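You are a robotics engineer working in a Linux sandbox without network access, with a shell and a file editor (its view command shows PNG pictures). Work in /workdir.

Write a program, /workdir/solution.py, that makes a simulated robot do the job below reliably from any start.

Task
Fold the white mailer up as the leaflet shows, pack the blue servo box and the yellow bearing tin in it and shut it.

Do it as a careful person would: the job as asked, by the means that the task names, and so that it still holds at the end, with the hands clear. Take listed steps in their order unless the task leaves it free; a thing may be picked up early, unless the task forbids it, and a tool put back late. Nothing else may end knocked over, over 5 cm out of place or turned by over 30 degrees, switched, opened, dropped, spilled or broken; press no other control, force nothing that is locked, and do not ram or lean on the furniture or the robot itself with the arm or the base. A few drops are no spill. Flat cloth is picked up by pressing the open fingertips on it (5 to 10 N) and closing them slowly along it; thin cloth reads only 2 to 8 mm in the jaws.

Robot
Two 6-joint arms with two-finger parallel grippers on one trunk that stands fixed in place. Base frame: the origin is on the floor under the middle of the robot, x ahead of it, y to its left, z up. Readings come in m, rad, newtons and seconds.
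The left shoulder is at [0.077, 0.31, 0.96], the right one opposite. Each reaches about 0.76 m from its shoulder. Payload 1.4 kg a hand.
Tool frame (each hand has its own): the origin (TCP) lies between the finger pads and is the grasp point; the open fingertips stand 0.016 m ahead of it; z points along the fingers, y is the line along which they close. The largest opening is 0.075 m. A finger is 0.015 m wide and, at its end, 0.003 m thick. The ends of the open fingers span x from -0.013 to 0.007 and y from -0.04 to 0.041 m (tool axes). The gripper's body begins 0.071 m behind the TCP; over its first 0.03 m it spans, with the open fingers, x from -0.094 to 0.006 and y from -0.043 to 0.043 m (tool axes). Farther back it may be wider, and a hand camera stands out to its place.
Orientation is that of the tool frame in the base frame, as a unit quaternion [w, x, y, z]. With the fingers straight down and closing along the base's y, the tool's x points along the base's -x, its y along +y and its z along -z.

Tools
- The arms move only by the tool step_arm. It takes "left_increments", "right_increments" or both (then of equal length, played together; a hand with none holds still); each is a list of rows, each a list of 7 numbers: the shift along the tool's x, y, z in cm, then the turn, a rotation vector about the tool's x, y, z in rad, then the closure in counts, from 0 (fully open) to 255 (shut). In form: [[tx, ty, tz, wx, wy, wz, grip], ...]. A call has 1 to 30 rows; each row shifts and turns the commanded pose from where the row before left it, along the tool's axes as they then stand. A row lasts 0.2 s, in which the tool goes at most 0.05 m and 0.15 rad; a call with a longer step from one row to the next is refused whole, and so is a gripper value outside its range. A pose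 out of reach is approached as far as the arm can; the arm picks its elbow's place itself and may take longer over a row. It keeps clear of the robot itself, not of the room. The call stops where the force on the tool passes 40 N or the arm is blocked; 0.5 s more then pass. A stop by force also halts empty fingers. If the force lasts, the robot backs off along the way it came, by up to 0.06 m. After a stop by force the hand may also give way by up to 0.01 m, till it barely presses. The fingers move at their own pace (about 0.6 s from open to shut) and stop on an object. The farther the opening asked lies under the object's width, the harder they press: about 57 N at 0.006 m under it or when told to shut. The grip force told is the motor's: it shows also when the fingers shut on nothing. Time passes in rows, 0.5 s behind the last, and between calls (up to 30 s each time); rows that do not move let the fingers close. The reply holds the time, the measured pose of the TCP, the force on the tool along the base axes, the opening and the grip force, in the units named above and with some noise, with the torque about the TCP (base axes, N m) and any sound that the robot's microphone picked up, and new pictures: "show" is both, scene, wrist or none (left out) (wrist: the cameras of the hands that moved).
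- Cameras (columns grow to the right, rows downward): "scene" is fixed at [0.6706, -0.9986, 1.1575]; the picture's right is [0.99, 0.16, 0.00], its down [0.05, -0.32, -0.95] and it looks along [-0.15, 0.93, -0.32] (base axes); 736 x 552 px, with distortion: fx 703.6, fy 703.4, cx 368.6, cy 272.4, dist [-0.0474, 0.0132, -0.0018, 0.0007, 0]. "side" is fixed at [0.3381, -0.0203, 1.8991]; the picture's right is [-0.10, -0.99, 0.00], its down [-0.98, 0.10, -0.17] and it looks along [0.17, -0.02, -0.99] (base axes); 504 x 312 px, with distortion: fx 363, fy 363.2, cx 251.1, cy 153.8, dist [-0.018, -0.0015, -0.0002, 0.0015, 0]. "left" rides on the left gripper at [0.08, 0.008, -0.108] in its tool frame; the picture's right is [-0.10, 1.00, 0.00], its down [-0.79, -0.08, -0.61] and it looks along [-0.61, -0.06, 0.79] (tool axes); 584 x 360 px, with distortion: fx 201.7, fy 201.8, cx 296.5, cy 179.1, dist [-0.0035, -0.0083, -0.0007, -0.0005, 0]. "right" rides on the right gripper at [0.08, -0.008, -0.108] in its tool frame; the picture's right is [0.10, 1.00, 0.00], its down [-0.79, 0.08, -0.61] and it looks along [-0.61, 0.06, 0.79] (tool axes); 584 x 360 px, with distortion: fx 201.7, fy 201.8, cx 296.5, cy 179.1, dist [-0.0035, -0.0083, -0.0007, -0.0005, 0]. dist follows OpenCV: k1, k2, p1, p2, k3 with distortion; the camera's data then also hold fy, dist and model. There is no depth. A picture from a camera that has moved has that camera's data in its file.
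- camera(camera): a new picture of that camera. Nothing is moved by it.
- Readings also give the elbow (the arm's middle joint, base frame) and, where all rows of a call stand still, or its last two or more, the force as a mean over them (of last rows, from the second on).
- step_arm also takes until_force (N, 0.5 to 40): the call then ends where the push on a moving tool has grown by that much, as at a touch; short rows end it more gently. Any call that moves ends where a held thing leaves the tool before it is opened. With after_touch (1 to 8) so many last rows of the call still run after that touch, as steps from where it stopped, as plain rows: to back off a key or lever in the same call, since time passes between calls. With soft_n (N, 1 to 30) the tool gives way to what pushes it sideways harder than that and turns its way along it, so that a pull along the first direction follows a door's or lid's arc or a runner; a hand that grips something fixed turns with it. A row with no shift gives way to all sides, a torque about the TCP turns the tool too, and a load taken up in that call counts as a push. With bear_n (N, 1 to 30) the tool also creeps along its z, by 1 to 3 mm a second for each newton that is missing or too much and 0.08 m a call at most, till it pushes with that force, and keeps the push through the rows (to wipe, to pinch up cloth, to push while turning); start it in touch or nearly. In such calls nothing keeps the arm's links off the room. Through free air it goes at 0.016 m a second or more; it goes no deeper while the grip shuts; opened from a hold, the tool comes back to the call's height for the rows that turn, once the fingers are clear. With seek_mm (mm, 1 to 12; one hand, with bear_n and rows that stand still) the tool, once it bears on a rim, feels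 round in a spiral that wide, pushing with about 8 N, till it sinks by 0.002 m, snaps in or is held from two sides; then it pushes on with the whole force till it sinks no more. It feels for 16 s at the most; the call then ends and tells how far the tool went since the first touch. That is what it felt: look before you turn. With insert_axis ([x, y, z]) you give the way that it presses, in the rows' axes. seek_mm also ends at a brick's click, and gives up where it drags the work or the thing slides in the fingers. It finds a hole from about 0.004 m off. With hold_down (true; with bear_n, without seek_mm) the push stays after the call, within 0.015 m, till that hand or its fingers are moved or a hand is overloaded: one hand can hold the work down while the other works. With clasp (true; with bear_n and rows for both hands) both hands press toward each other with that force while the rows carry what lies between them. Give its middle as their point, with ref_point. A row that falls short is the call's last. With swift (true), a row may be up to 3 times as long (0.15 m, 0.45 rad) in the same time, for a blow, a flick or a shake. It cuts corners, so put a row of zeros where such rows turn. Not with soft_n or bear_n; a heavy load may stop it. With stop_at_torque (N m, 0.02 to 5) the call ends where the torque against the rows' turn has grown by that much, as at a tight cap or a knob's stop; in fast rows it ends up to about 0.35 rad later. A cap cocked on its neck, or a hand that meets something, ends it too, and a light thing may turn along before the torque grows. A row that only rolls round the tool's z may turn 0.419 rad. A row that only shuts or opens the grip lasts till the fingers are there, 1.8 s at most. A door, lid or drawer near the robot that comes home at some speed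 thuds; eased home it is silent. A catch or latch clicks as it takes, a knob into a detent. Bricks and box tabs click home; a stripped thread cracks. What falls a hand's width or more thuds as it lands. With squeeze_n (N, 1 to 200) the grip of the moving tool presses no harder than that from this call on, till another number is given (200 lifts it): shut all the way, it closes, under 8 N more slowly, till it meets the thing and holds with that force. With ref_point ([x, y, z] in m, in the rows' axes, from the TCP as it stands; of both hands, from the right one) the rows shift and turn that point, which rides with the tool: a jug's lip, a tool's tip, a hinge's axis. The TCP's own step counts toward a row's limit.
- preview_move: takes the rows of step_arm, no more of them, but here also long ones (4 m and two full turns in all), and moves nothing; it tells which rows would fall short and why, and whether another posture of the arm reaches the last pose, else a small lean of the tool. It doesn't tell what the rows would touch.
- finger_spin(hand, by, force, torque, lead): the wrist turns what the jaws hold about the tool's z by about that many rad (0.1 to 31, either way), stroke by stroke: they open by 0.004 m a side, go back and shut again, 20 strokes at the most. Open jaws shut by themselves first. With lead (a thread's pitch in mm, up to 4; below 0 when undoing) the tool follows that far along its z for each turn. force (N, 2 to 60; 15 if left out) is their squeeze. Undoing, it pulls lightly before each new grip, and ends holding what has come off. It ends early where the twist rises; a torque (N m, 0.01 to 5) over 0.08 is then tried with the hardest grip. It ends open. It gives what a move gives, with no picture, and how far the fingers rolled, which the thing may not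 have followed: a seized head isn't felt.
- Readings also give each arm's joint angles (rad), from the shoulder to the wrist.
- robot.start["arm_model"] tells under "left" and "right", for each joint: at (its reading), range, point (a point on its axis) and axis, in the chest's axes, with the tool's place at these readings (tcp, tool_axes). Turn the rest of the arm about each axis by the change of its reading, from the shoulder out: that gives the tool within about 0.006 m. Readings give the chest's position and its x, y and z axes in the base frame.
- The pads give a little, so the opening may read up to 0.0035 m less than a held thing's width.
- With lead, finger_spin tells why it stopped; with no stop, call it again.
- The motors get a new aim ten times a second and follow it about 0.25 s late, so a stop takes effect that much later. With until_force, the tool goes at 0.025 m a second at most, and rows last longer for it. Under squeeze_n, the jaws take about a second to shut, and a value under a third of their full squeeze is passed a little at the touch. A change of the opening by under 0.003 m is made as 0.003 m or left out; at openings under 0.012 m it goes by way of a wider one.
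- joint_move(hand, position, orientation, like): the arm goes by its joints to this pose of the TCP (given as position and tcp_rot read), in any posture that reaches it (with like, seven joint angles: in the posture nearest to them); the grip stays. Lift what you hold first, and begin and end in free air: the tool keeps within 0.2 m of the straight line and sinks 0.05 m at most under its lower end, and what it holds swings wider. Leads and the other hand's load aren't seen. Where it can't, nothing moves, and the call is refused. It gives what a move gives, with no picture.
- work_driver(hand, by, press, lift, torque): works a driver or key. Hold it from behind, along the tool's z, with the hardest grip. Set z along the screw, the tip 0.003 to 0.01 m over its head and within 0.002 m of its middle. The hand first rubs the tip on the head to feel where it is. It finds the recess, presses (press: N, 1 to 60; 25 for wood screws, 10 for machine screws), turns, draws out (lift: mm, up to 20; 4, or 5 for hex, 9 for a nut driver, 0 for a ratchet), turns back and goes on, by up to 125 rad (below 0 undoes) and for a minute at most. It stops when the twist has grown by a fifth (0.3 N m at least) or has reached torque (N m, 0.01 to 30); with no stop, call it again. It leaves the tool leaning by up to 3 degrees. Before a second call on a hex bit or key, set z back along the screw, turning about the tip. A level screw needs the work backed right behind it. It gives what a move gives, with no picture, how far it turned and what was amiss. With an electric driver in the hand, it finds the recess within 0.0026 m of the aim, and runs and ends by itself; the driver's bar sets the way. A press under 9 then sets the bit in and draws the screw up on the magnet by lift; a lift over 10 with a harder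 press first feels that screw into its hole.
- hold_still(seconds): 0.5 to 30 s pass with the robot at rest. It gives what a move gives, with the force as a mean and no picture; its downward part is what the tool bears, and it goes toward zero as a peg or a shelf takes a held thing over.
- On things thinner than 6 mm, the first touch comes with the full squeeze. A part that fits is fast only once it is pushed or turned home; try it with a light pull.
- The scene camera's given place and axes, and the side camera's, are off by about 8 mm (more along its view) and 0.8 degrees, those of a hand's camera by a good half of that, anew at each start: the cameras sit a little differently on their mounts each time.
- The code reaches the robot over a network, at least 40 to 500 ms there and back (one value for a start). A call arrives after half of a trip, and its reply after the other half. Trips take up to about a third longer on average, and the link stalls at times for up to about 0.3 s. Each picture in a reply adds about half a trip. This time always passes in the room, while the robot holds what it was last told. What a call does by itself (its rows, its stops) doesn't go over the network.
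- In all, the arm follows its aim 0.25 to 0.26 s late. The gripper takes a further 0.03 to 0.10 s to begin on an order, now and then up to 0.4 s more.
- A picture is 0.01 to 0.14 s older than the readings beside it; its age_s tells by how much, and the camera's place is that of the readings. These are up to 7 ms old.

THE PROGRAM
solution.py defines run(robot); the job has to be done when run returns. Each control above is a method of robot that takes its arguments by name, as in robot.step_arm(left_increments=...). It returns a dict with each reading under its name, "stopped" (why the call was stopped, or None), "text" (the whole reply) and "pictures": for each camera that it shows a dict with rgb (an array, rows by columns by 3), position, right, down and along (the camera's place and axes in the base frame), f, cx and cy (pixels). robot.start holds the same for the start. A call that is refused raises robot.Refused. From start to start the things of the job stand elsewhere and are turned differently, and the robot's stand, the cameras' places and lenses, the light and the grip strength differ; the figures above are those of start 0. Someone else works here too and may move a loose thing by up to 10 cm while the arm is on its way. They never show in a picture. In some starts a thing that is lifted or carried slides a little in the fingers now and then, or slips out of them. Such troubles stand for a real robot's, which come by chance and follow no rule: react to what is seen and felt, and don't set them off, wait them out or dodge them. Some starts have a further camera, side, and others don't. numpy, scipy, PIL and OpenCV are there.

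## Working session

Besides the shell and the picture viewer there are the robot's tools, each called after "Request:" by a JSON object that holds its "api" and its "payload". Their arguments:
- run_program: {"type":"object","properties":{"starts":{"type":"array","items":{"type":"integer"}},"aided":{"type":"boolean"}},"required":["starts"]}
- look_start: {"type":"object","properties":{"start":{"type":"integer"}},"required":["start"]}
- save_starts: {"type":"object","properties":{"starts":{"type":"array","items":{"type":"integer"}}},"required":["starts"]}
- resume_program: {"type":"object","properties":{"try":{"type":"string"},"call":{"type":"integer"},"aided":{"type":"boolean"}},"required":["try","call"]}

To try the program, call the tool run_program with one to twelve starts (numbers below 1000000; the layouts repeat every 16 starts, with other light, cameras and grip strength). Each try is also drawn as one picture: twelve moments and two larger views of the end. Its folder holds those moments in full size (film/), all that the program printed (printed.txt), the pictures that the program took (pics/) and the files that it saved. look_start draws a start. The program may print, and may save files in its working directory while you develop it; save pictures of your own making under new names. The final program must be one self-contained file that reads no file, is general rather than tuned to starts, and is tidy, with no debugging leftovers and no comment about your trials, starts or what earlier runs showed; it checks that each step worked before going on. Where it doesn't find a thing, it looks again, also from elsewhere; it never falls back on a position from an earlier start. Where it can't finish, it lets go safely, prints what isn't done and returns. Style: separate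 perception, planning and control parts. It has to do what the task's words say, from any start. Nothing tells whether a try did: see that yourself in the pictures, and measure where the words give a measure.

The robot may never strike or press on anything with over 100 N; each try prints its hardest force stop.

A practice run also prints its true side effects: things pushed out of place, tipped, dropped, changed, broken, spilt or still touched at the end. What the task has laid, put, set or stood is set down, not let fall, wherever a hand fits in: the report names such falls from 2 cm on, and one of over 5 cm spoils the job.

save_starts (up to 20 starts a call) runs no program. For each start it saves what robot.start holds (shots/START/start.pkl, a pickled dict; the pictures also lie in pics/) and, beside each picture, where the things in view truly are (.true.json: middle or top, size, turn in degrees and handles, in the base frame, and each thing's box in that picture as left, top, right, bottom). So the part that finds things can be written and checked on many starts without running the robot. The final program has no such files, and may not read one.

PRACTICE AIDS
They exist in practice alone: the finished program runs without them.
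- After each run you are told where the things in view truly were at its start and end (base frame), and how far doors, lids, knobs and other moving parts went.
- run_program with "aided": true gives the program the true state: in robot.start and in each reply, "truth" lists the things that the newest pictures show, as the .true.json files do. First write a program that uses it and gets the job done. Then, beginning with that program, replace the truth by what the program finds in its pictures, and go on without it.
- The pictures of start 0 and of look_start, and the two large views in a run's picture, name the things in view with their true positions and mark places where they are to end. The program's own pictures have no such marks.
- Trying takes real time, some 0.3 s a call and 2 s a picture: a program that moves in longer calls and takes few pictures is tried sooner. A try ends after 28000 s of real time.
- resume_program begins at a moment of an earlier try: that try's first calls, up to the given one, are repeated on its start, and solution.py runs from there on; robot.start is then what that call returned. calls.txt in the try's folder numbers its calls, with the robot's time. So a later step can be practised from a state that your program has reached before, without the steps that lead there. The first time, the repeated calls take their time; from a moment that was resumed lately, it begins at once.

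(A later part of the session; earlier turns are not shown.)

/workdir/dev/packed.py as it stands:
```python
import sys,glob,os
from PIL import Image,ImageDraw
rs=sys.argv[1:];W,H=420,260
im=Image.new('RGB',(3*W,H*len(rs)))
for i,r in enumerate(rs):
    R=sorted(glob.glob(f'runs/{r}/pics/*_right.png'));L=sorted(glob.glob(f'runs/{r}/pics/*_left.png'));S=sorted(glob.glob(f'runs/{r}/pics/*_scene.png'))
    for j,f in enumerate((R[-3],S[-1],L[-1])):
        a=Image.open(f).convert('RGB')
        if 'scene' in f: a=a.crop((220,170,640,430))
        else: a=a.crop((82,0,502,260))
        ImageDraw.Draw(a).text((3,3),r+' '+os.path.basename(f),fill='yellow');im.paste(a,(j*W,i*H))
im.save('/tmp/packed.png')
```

View /tmp/packed.png

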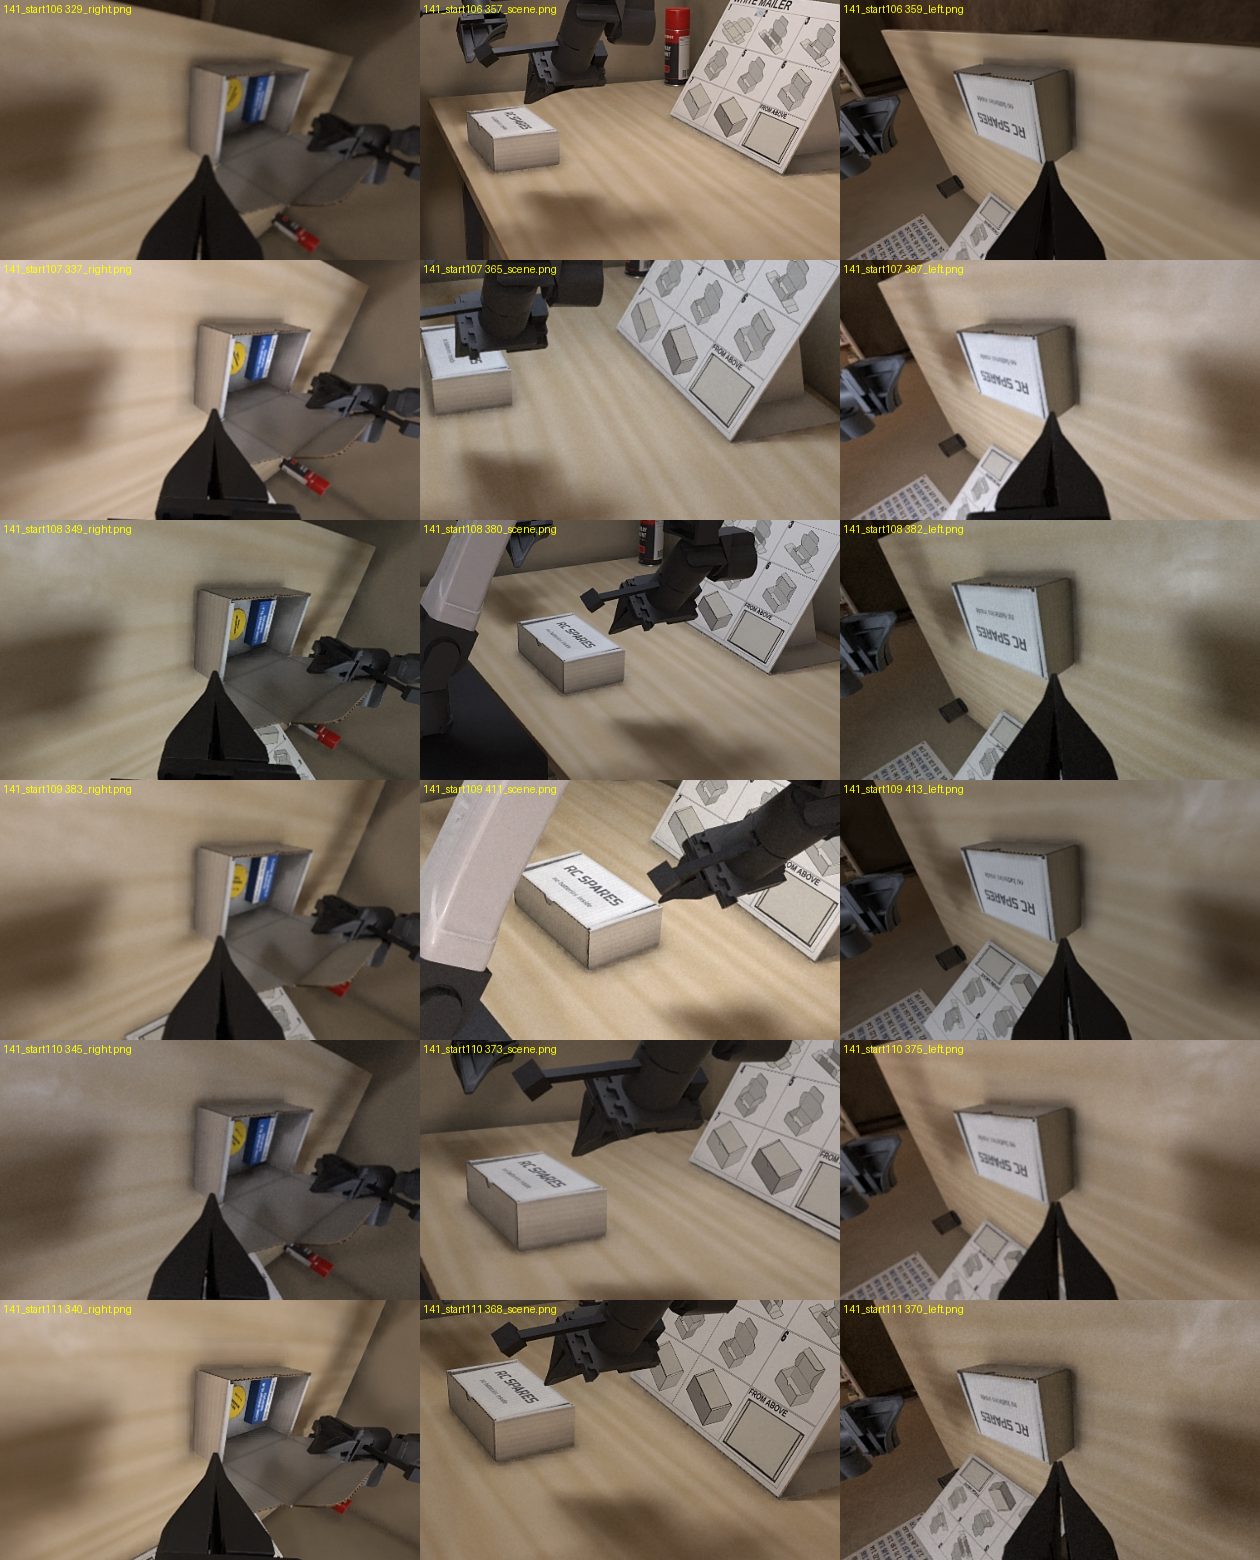

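Request:
{"api": "run_program", "payload": {"starts": [112,113,114,115,117,119], "aided": false}}

```text
start 112: the program ran to its end; ended at 1197 s after 339 calls; force stops 0; side effects: none; picture: runs/142_start112/film.png
truly, at the start (base frame, m): white mailer middle [0.485, -0.023, 0.741], turned -117.0 degrees; blue servo box middle [0.505, 0.303, 0.75], turned -156.0 degrees; white mailer inside top [0.489, -0.025, 0.743], turned -117.0 degrees; yellow bearing tin middle [0.582, -0.377, 0.748], turned -38.0 degrees; white mailer front wall middle [0.408, 0.015, 0.741], turned to 0.0 degrees (shut 90.0, open 0.0); white mailer left front ear middle [0.463, 0.122, 0.741], turned to -0.0 degrees (shut 90.0, open 0.0); white mailer right front ear middle [0.355, -0.092, 0.741], turned to -0.0 degrees (shut 90.0, open 0.0); white mailer left outer wall middle [0.543, 0.091, 0.741], turned to -0.0 degrees (shut 90.0, open 0.0); white mailer left wall top middle [0.557, 0.12, 0.741], turned to 0.0 degrees (shut 90.0, open 0.0); white mailer left inner wall middle [0.572, 0.149, 0.741], turned to 0.0 degrees (shut 90.0, open 0.0); white mailer right outer wall middle [0.427, -0.138, 0.741], turned to -0.0 degrees (shut 90.0, open 0.0); white mailer right wall top middle [0.413, -0.167, 0.741], turned to 0.0 degrees (shut 90.0, open 0.0); white mailer back wall middle [0.562, -0.062, 0.741], turned to -0.0 degrees (shut 90.0, open 0.0); white mailer right inner wall middle [0.398, -0.196, 0.741], turned to 0.0 degrees (shut 90.0, open 0.0); white mailer left back ear middle [0.615, 0.045, 0.741], turned to 0.0 degrees (shut 90.0, open 0.0); white mailer right back ear middle [0.507, -0.169, 0.741], turned to 0.0 degrees (shut 90.0, open 0.0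)
truly, at the end (base frame, m): white mailer right wall top middle [0.408, -0.086, 0.8], turned to 92.5 degrees (shut 90.0, open 0.0); white mailer left wall top middle [0.408, 0.104, 0.8], turned to 92.4 degrees (shut 90.0, open 0.0); white mailer right outer wall middle [0.408, -0.09, 0.771], turned to 89.5 degrees (shut 90.0, open 0.0); white mailer right inner wall middle [0.408, -0.082, 0.771], turned to 86.8 degrees (shut 90.0, open 0.0); white mailer left outer wall middle [0.408, 0.108, 0.771], turned to 89.5 degrees (shut 90.0, open 0.0); white mailer right lid wing middle [0.409, -0.073, 0.777], turned to 103.3 degrees (shut 90.0, open 0.0); white mailer left inner wall middle [0.408, 0.1, 0.771], turned to 86.9 degrees (shut 90.0, open 0.0); white mailer left lid wing middle [0.408, 0.091, 0.777], turned to 103.3 degrees (shut 90.0, open 0.0); white mailer lid middle [0.409, 0.009, 0.798], turned to 91.2 degrees (shut 90.0, open 0.0); white mailer front wall middle [0.351, 0.009, 0.771], turned to 89.2 degrees (shut 90.0, open 0.0)
truly, parts that move: white mailer front wall turns from 90 (shut) to 0 (open) degrees: 0 at the start, -0.1 to 140.1 on the way, 89.2 at the end; white mailer left front ear turns from 90 (shut) to 0 (open) degrees: -0 at the start, -15.5 to 93.5 on the way, 89.5 at the end; white mailer right front ear turns from 90 (shut) to 0 (open) degrees: -0 at the start, -15.5 to 89.8 on the way, 89.5 at the end; white mailer left outer wall turns from 90 (shut) to 0 (open) degrees: -0 at the start, -0.1 to 90.4 on the way, 89.5 at the end; white mailer left wall top turns from 90 (shut) to 0 (open) degrees: 0 at the start, -0.4 to 93 on the way, 92.4 at the end; white mailer left inner wall turns from 90 (shut) to 0 (open) degrees: 0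 at the start, 0 to 110.4 on the way, 86.9 at the end; white mailer right outer wall turns from 90 (shut) to 0 (open) degrees: -0 at the start, -0.1 to 90.3 on the way, 89.5 at the end; white mailer right wall top turns from 90 (shut) to 0 (open) degrees: 0 at the start, 0 to 98.9 on the way, 92.5 at the end
While moving the yellow bearing tin aside: the yellow bearing tin is not in the jaws.
The mailer is folded, packed and shut.

start 113: the program ran to its end; ended at 1215 s after 349 calls; force stops 0; side effects: none; picture: runs/142_start113/film.png
truly, at the start (base frame, m): white mailer middle [0.379, -0.068, 0.741], turned -93.0 degrees; blue servo box middle [0.455, 0.297, 0.75], turned -53.0 degrees; white mailer inside top [0.383, -0.068, 0.743], turned -93.0 degrees; yellow bearing tin middle [0.441, -0.378, 0.748], turned 55.0 degrees; white mailer left front ear middle [0.301, 0.056, 0.741], turned to -0.0 degrees (shut 90.0, open 0.0); white mailer left outer wall middle [0.386, 0.06, 0.741], turned to -0.0 degrees (shut 90.0, open 0.0); white mailer left wall top middle [0.387, 0.093, 0.741], turned to 0.0 degrees (shut 90.0, open 0.0); white mailer left inner wall middle [0.389, 0.125, 0.741], turned to 0.0 degrees (shut 90.0, open 0.0); white mailer front wall middle [0.293, -0.063, 0.741], turned to 0.0 degrees (shut 90.0, open 0.0); white mailer left back ear middle [0.47, 0.047, 0.741], turned to 0.0 degrees (shut 90.0, open 0.0); white mailer right inner wall middle [0.368, -0.261, 0.741], turned to 0.0 degrees (shut 90.0, open 0.0); white mailer back wall middle [0.465, -0.073, 0.741], turned to -0.0 degrees (shut 90.0, open 0.0); white mailer right front ear middle [0.287, -0.183, 0.741], turned to -0.0 degrees (shut 90.0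, open 0.0); white mailer right wall top middle [0.37, -0.229, 0.741], turned to 0.0 degrees (shut 90.0, open 0.0); white mailer right outer wall middle [0.371, -0.196, 0.741], turned to -0.0 degrees (shut 90.0, open 0.0); white mailer left lid wing middle [0.556, 0.031, 0.741], turned to 0.0 degrees (shut 90.0, open 0.0)
truly, at the end (base frame, m): white mailer right wall top middle [0.424, -0.094, 0.8], turned to 92.4 degrees (shut 90.0, open 0.0); white mailer left wall top middle [0.418, 0.097, 0.8], turned to 93.1 degrees (shut 90.0, open 0.0); white mailer right outer wall middle [0.425, -0.097, 0.771], turned to 89.5 degrees (shut 90.0, open 0.0); white mailer left outer wall middle [0.418, 0.1, 0.771], turned to 89.5 degrees (shut 90.0, open 0.0); white mailer right inner wall middle [0.424, -0.09, 0.771], turned to 86.9 degrees (shut 90.0, open 0.0); white mailer right lid wing middle [0.425, -0.081, 0.777], turned to 103.3 degrees (shut 90.0, open 0.0); white mailer left inner wall middle [0.418, 0.093, 0.771], turned to 86.2 degrees (shut 90.0, open 0.0); white mailer left lid wing middle [0.419, 0.083, 0.777], turned to 103.3 degrees (shut 90.0, open 0.0); white mailer lid middle [0.422, 0.001, 0.798], turned to 91.3 degrees (shut 90.0, open 0.0); white mailer front wall middle [0.365, 0.0, 0.771], turned to 89.3 degrees (shut 90.0, open 0.0)
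truly, parts that move: white mailer left front ear turns from 90 (shut) to 0 (open) degrees: -0 at the start, -15.2 to 95.9 on the way, 89.5 at the end; white mailer left outer wall turns from 90 (shut) to 0 (open) degrees: -0 at the start, -0.2 to 91.1 on the way, 89.5 at the end; white mailer left wall top turns from 90 (shut) to 0 (open) degrees: 0 at the start, 0 to 93.6 on the way, 93.1 at the end; white mailer left inner wall turns from 90 (shut) to 0 (open) degrees: 0 at the start, 0 to 105.8 on the way, 86.2 at the end; white mailer front wall turns from 90 (shut) to 0 (open) degrees: 0 at the start, 0 to 140.1 on the way, 89.3 at the end; white mailer left back ear turns from 90 (shut) to 0 (open) degrees: 0 at the start, -21.3 to 96.4 on the way, 89.5 at the end; white mailer right inner wall turns from 90 (shut) to 0 (open) degrees: 0 at the start, -0.2 to 110.6 on the way, 86.9 at the end; white mailer back wall turns from 90 (shut) to 0 (open) degrees: -0 at the start, -0.1 to 146 on the way, 91.1 at the end
The mailer is folded, packed and shut.

start 114: the program ran to its end; ended at 1268 s after 333 calls; force stops 0; side effects: none; picture: runs/142_start114/film.png
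truly, at the start (base frame, m): white mailer middle [0.41, 0.05, 0.741], turned -77.0 degrees; blue servo box middle [0.467, 0.336, 0.75], turned -33.0 degrees; white mailer inside top [0.414, 0.051, 0.743], turned -77.0 degrees; yellow bearing tin middle [0.488, -0.346, 0.748], turned 44.0 degrees; white mailer right front ear middle [0.354, -0.086, 0.741], turned to -0.0 degrees (shut 90.0, open 0.0); white mailer left front ear middle [0.301, 0.148, 0.741], turned to -0.0 degrees (shut 90.0, open 0.0); white mailer right outer wall middle [0.438, -0.075, 0.741], turned to -0.0 degrees (shut 90.0, open 0.0); white mailer right wall top middle [0.445, -0.107, 0.741], turned to 0.0 degrees (shut 90.0, open 0.0); white mailer left outer wall middle [0.381, 0.175, 0.741], turned to -0.0 degrees (shut 90.0, open 0.0); white mailer right inner wall middle [0.453, -0.138, 0.741], turned to 0.0 degrees (shut 90.0, open 0.0); white mailer left wall top middle [0.374, 0.207, 0.741], turned to 0.0 degrees (shut 90.0, open 0.0); white mailer front wall middle [0.326, 0.031, 0.741], turned to 0.0 degrees (shut 90.0, open 0.0); white mailer left inner wall middle [0.367, 0.238, 0.741], turned to 0.0 degrees (shut 90.0, open 0.0); white mailer left back ear middle [0.466, 0.186, 0.741], turned to 0.0 degrees (shut 90.0, open 0.0); white mailer right back ear middle [0.519, -0.048, 0.741], turned to 0.0 degrees (shut 90.0, open 0.0); white mailer back wall middle [0.494, 0.069, 0.741], turned to -0.0 degrees (shut 90.0, open 0.0)
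truly, at the end (base frame, m): white mailer middle [0.422, 0.009, 0.741], turned -89.0 degrees; white mailer right wall top middle [0.424, -0.086, 0.8], turned to 92.6 degrees (shut 90.0, open 0.0); white mailer left wall top middle [0.42, 0.104, 0.8], turned to 93.5 degrees (shut 90.0, open 0.0); white mailer right outer wall middle [0.424, -0.09, 0.771], turned to 89.5 degrees (shut 90.0, open 0.0); white mailer left outer wall middle [0.42, 0.107, 0.771], turned to 89.5 degrees (shut 90.0, open 0.0); white mailer right inner wall middle [0.424, -0.082, 0.771], turned to 86.7 degrees (shut 90.0, open 0.0); white mailer right lid wing middle [0.424, -0.073, 0.777], turned to 103.3 degrees (shut 90.0, open 0.0); white mailer left inner wall middle [0.42, 0.1, 0.771], turned to 85.8 degrees (shut 90.0, open 0.0); white mailer left lid wing middle [0.421, 0.091, 0.777], turned to 103.3 degrees (shut 90.0, open 0.0); white mailer lid middle [0.422, 0.009, 0.798], turned to 91.3 degrees (shut 90.0, open 0.0); white mailer front wall middle [0.365, 0.008, 0.771], turned to 89.3 degrees (shut 90.0, open 0.0); white mailer back wall middle [0.478, 0.01, 0.771], turned to 91.1 degrees (shut 90.0, open 0.0); mailer leaflet middle [0.798, 0.054, 0.873], turned -92.0 degrees
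truly, parts that move: white mailer right front ear turns from 90 (shut) to 0 (open) degrees: -0 at the start, -26 to 90.8 on the way, 89.5 at the end; white mailer left front ear turns from 90 (shut) to 0 (open) degrees: -0 at the start, -26 to 94.4 on the way, 89.5 at the end; white mailer right outer wall turns from 90 (shut) to 0 (open) degrees: -0 at the start, -0.2 to 90.4 on the way, 89.5 at the end; white mailer right wall top turns from 90 (shut) to 0 (open) degrees: 0 at the start, 0 to 98.3 on the way, 92.6 at the end; white mailer left outer wall turns from 90 (shut) to 0 (open) degrees: -0 at the start, -0.1 to 91 on the way, 89.5 at the end; white mailer right inner wall turns from 90 (shut) to 0 (open) degrees: 0 at the start, 0 to 110.4 on the way, 86.7 at the end; white mailer left wall top turns from 90 (shut) to 0 (open) degrees: 0 at the start, -0.1 to 94.2 on the way, 93.5 at the end; white mailer front wall turns from 90 (shut) to 0 (open) degrees: 0 at the start, 0 to 143.8 on the way, 89.3 at the end
The mailer is folded, packed and shut.

start 115: the program ran to its end; ended at 1258 s after 360 calls; force stops 0; side effects: none; picture: runs/142_start115/film.png
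truly, at the start (base frame, m): white mailer middle [0.394, -0.128, 0.741], turned 23.0 degrees; blue servo box middle [0.42, 0.22, 0.75], turned -29.0 degrees; white mailer inside top [0.393, -0.125, 0.743], turned 23.0 degrees; yellow bearing tin middle [0.482, -0.361, 0.748], turned 75.0 degrees; white mailer lid middle [0.327, 0.028, 0.741], turned to -0.0 degrees (shut 90.0, open 0.0); white mailer tuck flap middle [0.295, 0.102, 0.741], turned to -0.0 degrees (shut 90.0, open 0.0); white mailer right lid wing middle [0.427, 0.072, 0.741], turned to 0.0 degrees (shut 90.0, open 0.0); white mailer back wall middle [0.36, -0.049, 0.741], turned to -0.0 degrees (shut 90.0, open 0.0); white mailer left lid wing middle [0.227, -0.014, 0.741], turned to 0.0 degrees (shut 90.0, open 0.0); white mailer right back ear middle [0.471, -0.003, 0.741], turned to 0.0 degrees (shut 90.0, open 0.0); white mailer left back ear middle [0.251, -0.098, 0.741], turned to 0.0 degrees (shut 90.0, open 0.0); white mailer right outer wall middle [0.512, -0.078, 0.741], turned to -0.0 degrees (shut 90.0, open 0.0); white mailer left outer wall middle [0.277, -0.179, 0.741], turned to -0.0 degrees (shut 90.0, open 0.0); white mailer right wall top middle [0.542, -0.065, 0.741], turned to 0.0 degrees (shut 90.0, open 0.0); white mailer left wall top middle [0.247, -0.192, 0.741], turned to -0.0 degrees (shut 90.0, open 0.0); white mailer right inner wall middle [0.572, -0.052, 0.741], turned to 0.0 degrees (shut 90.0, open 0.0)
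truly, at the end (base frame, m): white mailer middle [0.402, 0.008, 0.741], turned -87.0 degrees; white mailer right wall top middle [0.407, -0.087, 0.8], turned to 93.3 degrees (shut 90.0, open 0.0); white mailer left wall top middle [0.396, 0.103, 0.8], turned to 93.1 degrees (shut 90.0, open 0.0); white mailer right outer wall middle [0.407, -0.091, 0.771], turned to 89.5 degrees (shut 90.0, open 0.0); white mailer left outer wall middle [0.396, 0.106, 0.771], turned to 89.5 degrees (shut 90.0, open 0.0); white mailer right inner wall middle [0.407, -0.084, 0.771], turned to 86.0 degrees (shut 90.0, open 0.0); white mailer left inner wall middle [0.396, 0.099, 0.771], turned to 86.1 degrees (shut 90.0, open 0.0); white mailer right lid wing middle [0.407, -0.074, 0.777], turned to 103.3 degrees (shut 90.0, open 0.0); white mailer left lid wing middle [0.397, 0.09, 0.777], turned to 103.3 degrees (shut 90.0, open 0.0); white mailer lid middle [0.402, 0.008, 0.798], turned to 91.2 degrees (shut 90.0, open 0.0); white mailer front wall middle [0.345, 0.004, 0.771], turned to 89.2 degrees (shut 90.0, open 0.0); white mailer back wall middle [0.457, 0.011, 0.771], turned to 91.2 degrees (shut 90.0, open 0.0); mailer leaflet middle [0.796, -0.168, 0.873], turned -90.0 degrees
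truly, parts that move: white mailer lid turns from 90 (shut) to 0 (open) degrees: -0 at the start, -1 to 91.2 on the way, 91.2 at the end; white mailer tuck flap turns from 90 (shut) to 0 (open) degrees: -0 at the start, -0.3 to 115.7 on the way, 88.4 at the end; white mailer right lid wing turns from 90 (shut) to 0 (open) degrees: 0 at the start, 0 to 172 on the way, 103.3 at the end; white mailer back wall turns from 90 (shut) to 0 (open) degrees: -0 at the start, -0.1 to 145.1 on the way, 91.2 at the end; white mailer left lid wing turns from 90 (shut) to 0 (open) degrees: 0 at the start, 0 to 172 on the way, 103.3 at the end; white mailer right back ear turns from 90 (shut) to 0 (open) degrees: 0 at the start, -19.1 to 96.7 on the way, 89.5 at the end; white mailer left back ear turns from 90 (shut) to 0 (open) degrees: 0 at the start, -19.1 to 89.8 on the way, 89.5 at the end; white mailer right outer wall turns from 90 (shut) to 0 (open) degrees: -0 at the start, -0.2 to 91.3 on the way, 89.5 at the end
The mailer is folded, packed and shut.

start 117: the program ran to its end; ended at 1197 s after 354 calls; force stops 0; side effects: none; picture: runs/142_start117/film.png
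truly, at the start (base frame, m): white mailer middle [0.458, -0.053, 0.741], turned -25.0 degrees; blue servo box middle [0.44, 0.354, 0.75], turned 57.0 degrees; white mailer inside top [0.46, -0.05, 0.743], turned -25.0 degrees; yellow bearing tin middle [0.436, -0.272, 0.748], turned -144.0 degrees; white mailer left back ear middle [0.385, 0.074, 0.741], turned to 0.0 degrees (shut 90.0, open 0.0); white mailer left inner wall middle [0.283, 0.028, 0.741], turned to 0.0 degrees (shut 90.0, open 0.0); white mailer left wall top middle [0.312, 0.014, 0.741], turned to 0.0 degrees (shut 90.0, open 0.0); white mailer left lid wing middle [0.431, 0.148, 0.741], turned to 0.0 degrees (shut 90.0, open 0.0); white mailer left outer wall middle [0.342, 0.0, 0.741], turned to -0.0 degrees (shut 90.0, open 0.0); white mailer left front ear middle [0.314, -0.08, 0.741], turned to -0.0 degrees (shut 90.0, open 0.0); white mailer back wall middle [0.494, 0.025, 0.741], turned to -0.0 degrees (shut 90.0, open 0.0); white mailer lid middle [0.529, 0.101, 0.741], turned to -0.0 degrees (shut 90.0, open 0.0); white mailer tuck flap middle [0.563, 0.175, 0.741], turned to -0.0 degrees (shut 90.0, open 0.0); white mailer front wall middle [0.422, -0.131, 0.741], turned to 0.0 degrees (shut 90.0, open 0.0); white mailer right lid wing middle [0.628, 0.056, 0.741], turned to 0.0 degrees (shut 90.0, open 0.0); white mailer right back ear middle [0.602, -0.027, 0.741], turned to 0.0 degrees (shut 90.0, open 0.0)
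truly, at the end (base frame, m): white mailer right wall top middle [0.401, -0.099, 0.8], turned to 92.9 degrees (shut 90.0, open 0.0); white mailer left wall top middle [0.409, 0.092, 0.8], turned to 93.1 degrees (shut 90.0, open 0.0); white mailer right outer wall middle [0.401, -0.102, 0.771], turned to 89.5 degrees (shut 90.0, open 0.0); white mailer left outer wall middle [0.409, 0.095, 0.771], turned to 89.5 degrees (shut 90.0, open 0.0); white mailer right inner wall middle [0.401, -0.095, 0.771], turned to 86.4 degrees (shut 90.0, open 0.0); white mailer left inner wall middle [0.408, 0.088, 0.771], turned to 86.2 degrees (shut 90.0, open 0.0); white mailer right lid wing middle [0.402, -0.085, 0.777], turned to 103.3 degrees (shut 90.0, open 0.0); white mailer left lid wing middle [0.409, 0.078, 0.777], turned to 103.3 degrees (shut 90.0, open 0.0); white mailer lid middle [0.405, -0.003, 0.798], turned to 91.4 degrees (shut 90.0, open 0.0); white mailer front wall middle [0.348, -0.001, 0.771], turned to 89.3 degrees (shut 90.0, open 0.0)
truly, parts that move: white mailer left back ear turns from 90 (shut) to 0 (open) degrees: 0 at the start, -23.3 to 91 on the way, 89.5 at the end; white mailer left inner wall turns from 90 (shut) to 0 (open) degrees: 0 at the start, 0 to 105.6 on the way, 86.2 at the end; white mailer left wall top turns from 90 (shut) to 0 (open) degrees: 0 at the start, -0.5 to 94.1 on the way, 93.1 at the end; white mailer left lid wing turns from 90 (shut) to 0 (open) degrees: 0 at the start, 0 to 172 on the way, 103.3 at the end; white mailer left outer wall turns from 90 (shut) to 0 (open) degrees: -0 at the start, -0.1 to 90.4 on the way, 89.5 at the end; white mailer left front ear turns from 90 (shut) to 0 (open) degrees: -0 at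 the start, -17 to 90.5 on the way, 89.5 at the end; white mailer back wall turns from 90 (shut) to 0 (open) degrees: -0 at the start, -0 to 146.8 on the way, 91 at the end; white mailer lid turns from 90 (shut) to 0 (open) degrees: -0 at the start, -0.6 to 91.4 on the way, 91.4 at the end
The mailer is folded, packed and shut.

start 119: the program ran to its end; ended at 1380 s after 401 calls; force stops 0; side effects: none; picture: runs/142_start119/film.png
truly, at the start (base frame, m): white mailer middle [0.298, 0.017, 0.741], turned -63.0 degrees; blue servo box middle [0.414, 0.326, 0.75], turned 143.0 degrees; white mailer inside top [0.301, 0.019, 0.743], turned -63.0 degrees; yellow bearing tin middle [0.373, -0.312, 0.748], turned 22.0 degrees; white mailer right outer wall middle [0.357, -0.097, 0.741], turned to -0.0 degrees (shut 90.0, open 0.0); white mailer right front ear middle [0.278, -0.128, 0.741], turned to -0.0 degrees (shut 90.0, open 0.0); white mailer right wall top middle [0.372, -0.126, 0.741], turned to 0.0 degrees (shut 90.0, open 0.0); white mailer right inner wall middle [0.387, -0.155, 0.741], turned to 0.0 degrees (shut 90.0, open 0.0); white mailer right back ear middle [0.428, -0.051, 0.741], turned to 0.0 degrees (shut 90.0, open 0.0); white mailer front wall middle [0.222, -0.022, 0.741], turned to 0.0 degrees (shut 90.0, open 0.0); white mailer left back ear middle [0.318, 0.162, 0.741], turned to 0.0 degrees (shut 90.0, open 0.0); white mailer left outer wall middle [0.239, 0.131, 0.741], turned to -0.0 degrees (shut 90.0, open 0.0); white mailer left wall top middle [0.224, 0.16, 0.741], turned to 0.0 degrees (shut 90.0, open 0.0); white mailer back wall middle [0.374, 0.057, 0.741], turned to -0.0 degrees (shut 90.0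, open 0.0); white mailer left inner wall middle [0.209, 0.188, 0.741], turned to 0.0 degrees (shut 90.0, open 0.0); white mailer left lid wing middle [0.4, 0.192, 0.741], turned to 0.0 degrees (shut 90.0, open 0.0)
truly, at the end (base frame, m): white mailer right wall top middle [0.424, -0.092, 0.8], turned to 93.0 degrees (shut 90.0, open 0.0); white mailer left wall top middle [0.432, 0.098, 0.8], turned to 91.9 degrees (shut 90.0, open 0.0); white mailer right outer wall middle [0.423, -0.096, 0.771], turned to 89.5 degrees (shut 90.0, open 0.0); white mailer left outer wall middle [0.432, 0.101, 0.771], turned to 89.5 degrees (shut 90.0, open 0.0); white mailer right inner wall middle [0.424, -0.088, 0.771], turned to 86.3 degrees (shut 90.0, open 0.0); white mailer right lid wing middle [0.425, -0.079, 0.777], turned to 103.3 degrees (shut 90.0, open 0.0); white mailer left inner wall middle [0.432, 0.094, 0.771], turned to 87.4 degrees (shut 90.0, open 0.0); white mailer left lid wing middle [0.432, 0.085, 0.777], turned to 103.3 degrees (shut 90.0, open 0.0); white mailer lid middle [0.428, 0.003, 0.798], turned to 91.2 degrees (shut 90.0, open 0.0); white mailer front wall middle [0.371, 0.005, 0.771], turned to 89.2 degrees (shut 90.0, open 0.0); mailer leaflet middle [0.719, -0.059, 0.873], turned -89.0 degrees
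truly, parts that move: white mailer right outer wall turns from 90 (shut) to 0 (open) degrees: -0 at the start, -0.1 to 90.4 on the way, 89.5 at the end; white mailer right front ear turns from 90 (shut) to 0 (open) degrees: -0 at the start, -0.8 to 90.8 on the way, 89.5 at the end; white mailer right wall top turns from 90 (shut) to 0 (open) degrees: 0 at the start, -0.3 to 99.2 on the way, 93 at the end; white mailer right inner wall turns from 90 (shut) to 0 (open) degrees: 0 at the start, -0.1 to 108.1 on the way, 86.3 at the end; white mailer right back ear turns from 90 (shut) to 0 (open) degrees: 0 at the start, -27.2 to 90.1 on the way, 89.5 at the end; white mailer front wall turns from 90 (shut) to 0 (open) degrees: 0 at the start, 0 to 130 on the way, 89.2 at the end; white mailer left back ear turns from 90 (shut) to 0 (open) degrees: 0 at the start, -27.2 to 92 on the way, 89.5 at the end; white mailer left outer wall turns from 90 (shut) to 0 (open) degrees: -0 at the start, -0.2 to 90.4 on the way, 89.5 at the end
While packing the blue servo box: the blue servo box is not in the jaws.
The mailer is folded, packed and shut.
```

```bash
cd /workdir; cmp solution.py dev/final_v2.py && echo same; wc -l solution.py; python3 dev/packed.py 142_start11{2,3,4,5,7,9}; ls -la /tmp/packed.png
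```

```text
same
2561 solution.py
-rw-r--r-- 1 agent agent 2714099 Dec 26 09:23 /tmp/packed.png
```

View /tmp/packed.png

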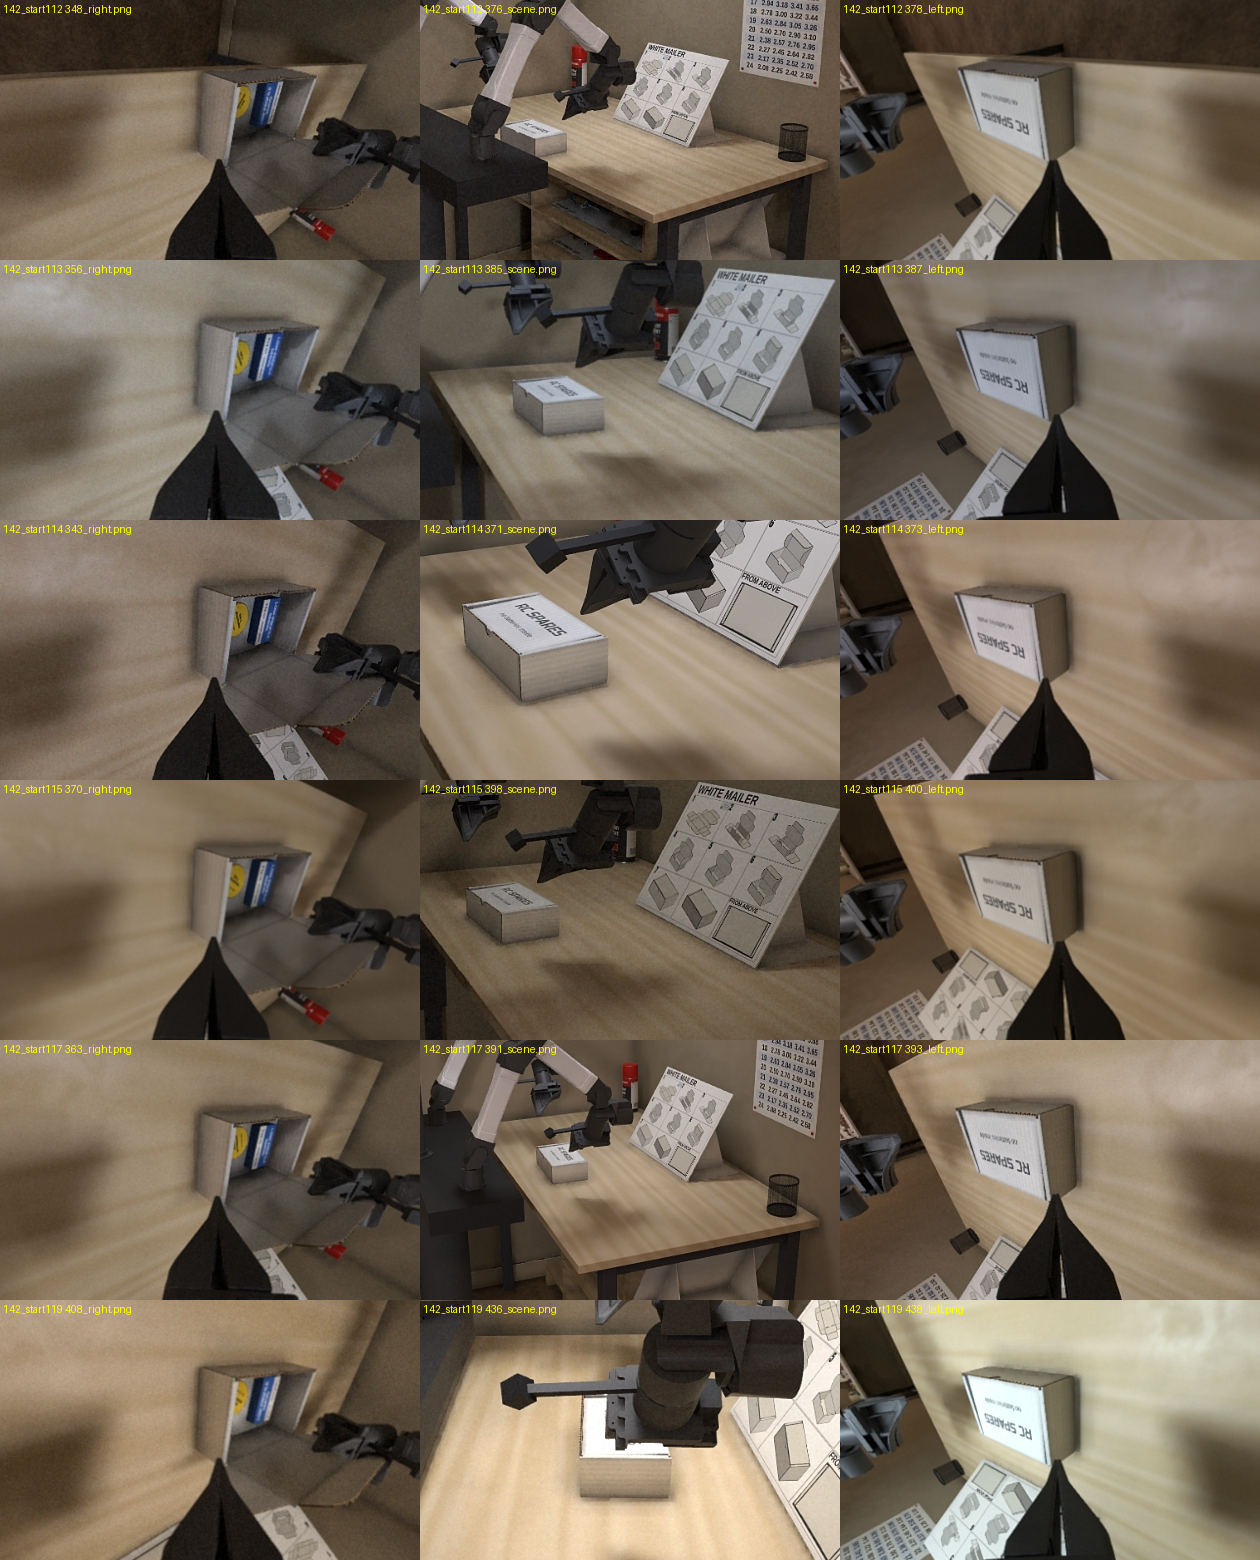

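```bash
cd /workdir; python3 -m py_compile solution.py && echo compiles; grep -nE "^(import|from) " solution.py; echo ---; grep -nEi "open\(|pickle|imread|imwrite|np\.load|np\.save|truth|debug|todo|start [0-9]|trial" solution.py; echo ---; grep -n "print(" solution.py; echo ---; tail -60 solution.py
```

```text
compiles
8:import re
9:from contextlib import suppress
10:from itertools import chain, cycle
12:import cv2
13:import numpy as np
14:from scipy.ndimage import binary_fill_holes, distance_transform_edt, gaussian_filter, map_coordinates
15:from scipy.optimize import least_squares, linprog
16:from scipy.spatial.transform import Rotation
---
---
1698:def footprint(thing, place, mailer):
1706:    return (abs(footprint(thing, place, mailer)[:, :2]) < (98, 63)).all()
2193:            print(f"While {goal}: {reason}.")
2460:            taken = [footprint(other, self.places[other], self.mailer) for other in THINGS if other is not thing]
2559:            print(f"Gave up ({reason}). Not done: {'; '.join(name for name, _ in steps[k:])}.")
2561:    print("The mailer is folded, packed and shut.")
---
    def swing_lid(self, way):
        """Lead the tuck flap in behind the front wall, with the box held down."""
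        self.press("left", "on the rim")
        self.move("right", way, 10)
        self.release("left")

    def shut(self):
        """Crease the tuck flap, fold the wings and lead all three into the box with the lid."""
        def crease_tuck():
            self.keep_in_reach()
            self.grip_lid("left")
            self.move("right", tuck_crease_way(self.at("right")), 200)

        def close():
            lid = self.mailer.angles["lid"]
            if lid <= 30:
                self.place_mailer(work_place(self.table, 0.402), (18, 18, 4.5))
                self.bend("tuck flap", 25, crease_tuck, {"tuck flap": 36})
                self.fold_wings()
                self.fold_tuck()
                self.swing_lid(swing_way(self.at("right")))
            elif lid < 64:
                self.swing_lid(half_shut_tuck_way(self.at("right")) + swing_way(self.at("right"), lid + 4))
            self.move("right", shut_way(self.at("right")))

        self.bend("lid", 85, close, {"lid": 90, "tuck flap": 88, "left lid wing": 103})

    def steps(self):
        """The job's steps in the leaflet's order, by name."""
        return [("finding the mailer", self.find_blank),
                ("making room", self.make_room),
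                ("bending the inner walls", lambda: [self.score(hand) for hand in ("right", "left")]),
                ("bending the front and back walls", self.tip_walls),
                ("standing up the front and back walls", self.raise_walls),
                ("folding in the ears", lambda: [self.fold_ears(hand) for hand in HANDS]),
                ("raising the outer walls", lambda: [self.raise_side(hand) for hand in ("right", "left")]),
                ("locking the left inner wall", lambda: self.lock_side("left")),
                ("locking the right inner wall", lambda: self.lock_side("right")),
                ("packing the box and the tin", lambda: [self.pack(thing) for thing in THINGS]),
                ("shutting the lid", self.shut)]

    def let_go(self):
        """Leave whatever the hands touch and bring them clear."""
        with suppress(Hindered, self.hands.robot.Refused):
            self.back_off()
            if self.mailer:
                self.gather()


def run(robot):
    job = Job(robot)
    steps = job.steps()
    for k, (_, step) in enumerate(steps):
        try:
            step()
        except (Unfinished, Hindered, robot.Refused) as reason:
            job.let_go()
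            print(f"Gave up ({reason}). Not done: {'; '.join(name for name, _ in steps[k:])}.")
            return
    print("The mailer is folded, packed and shut.")
```

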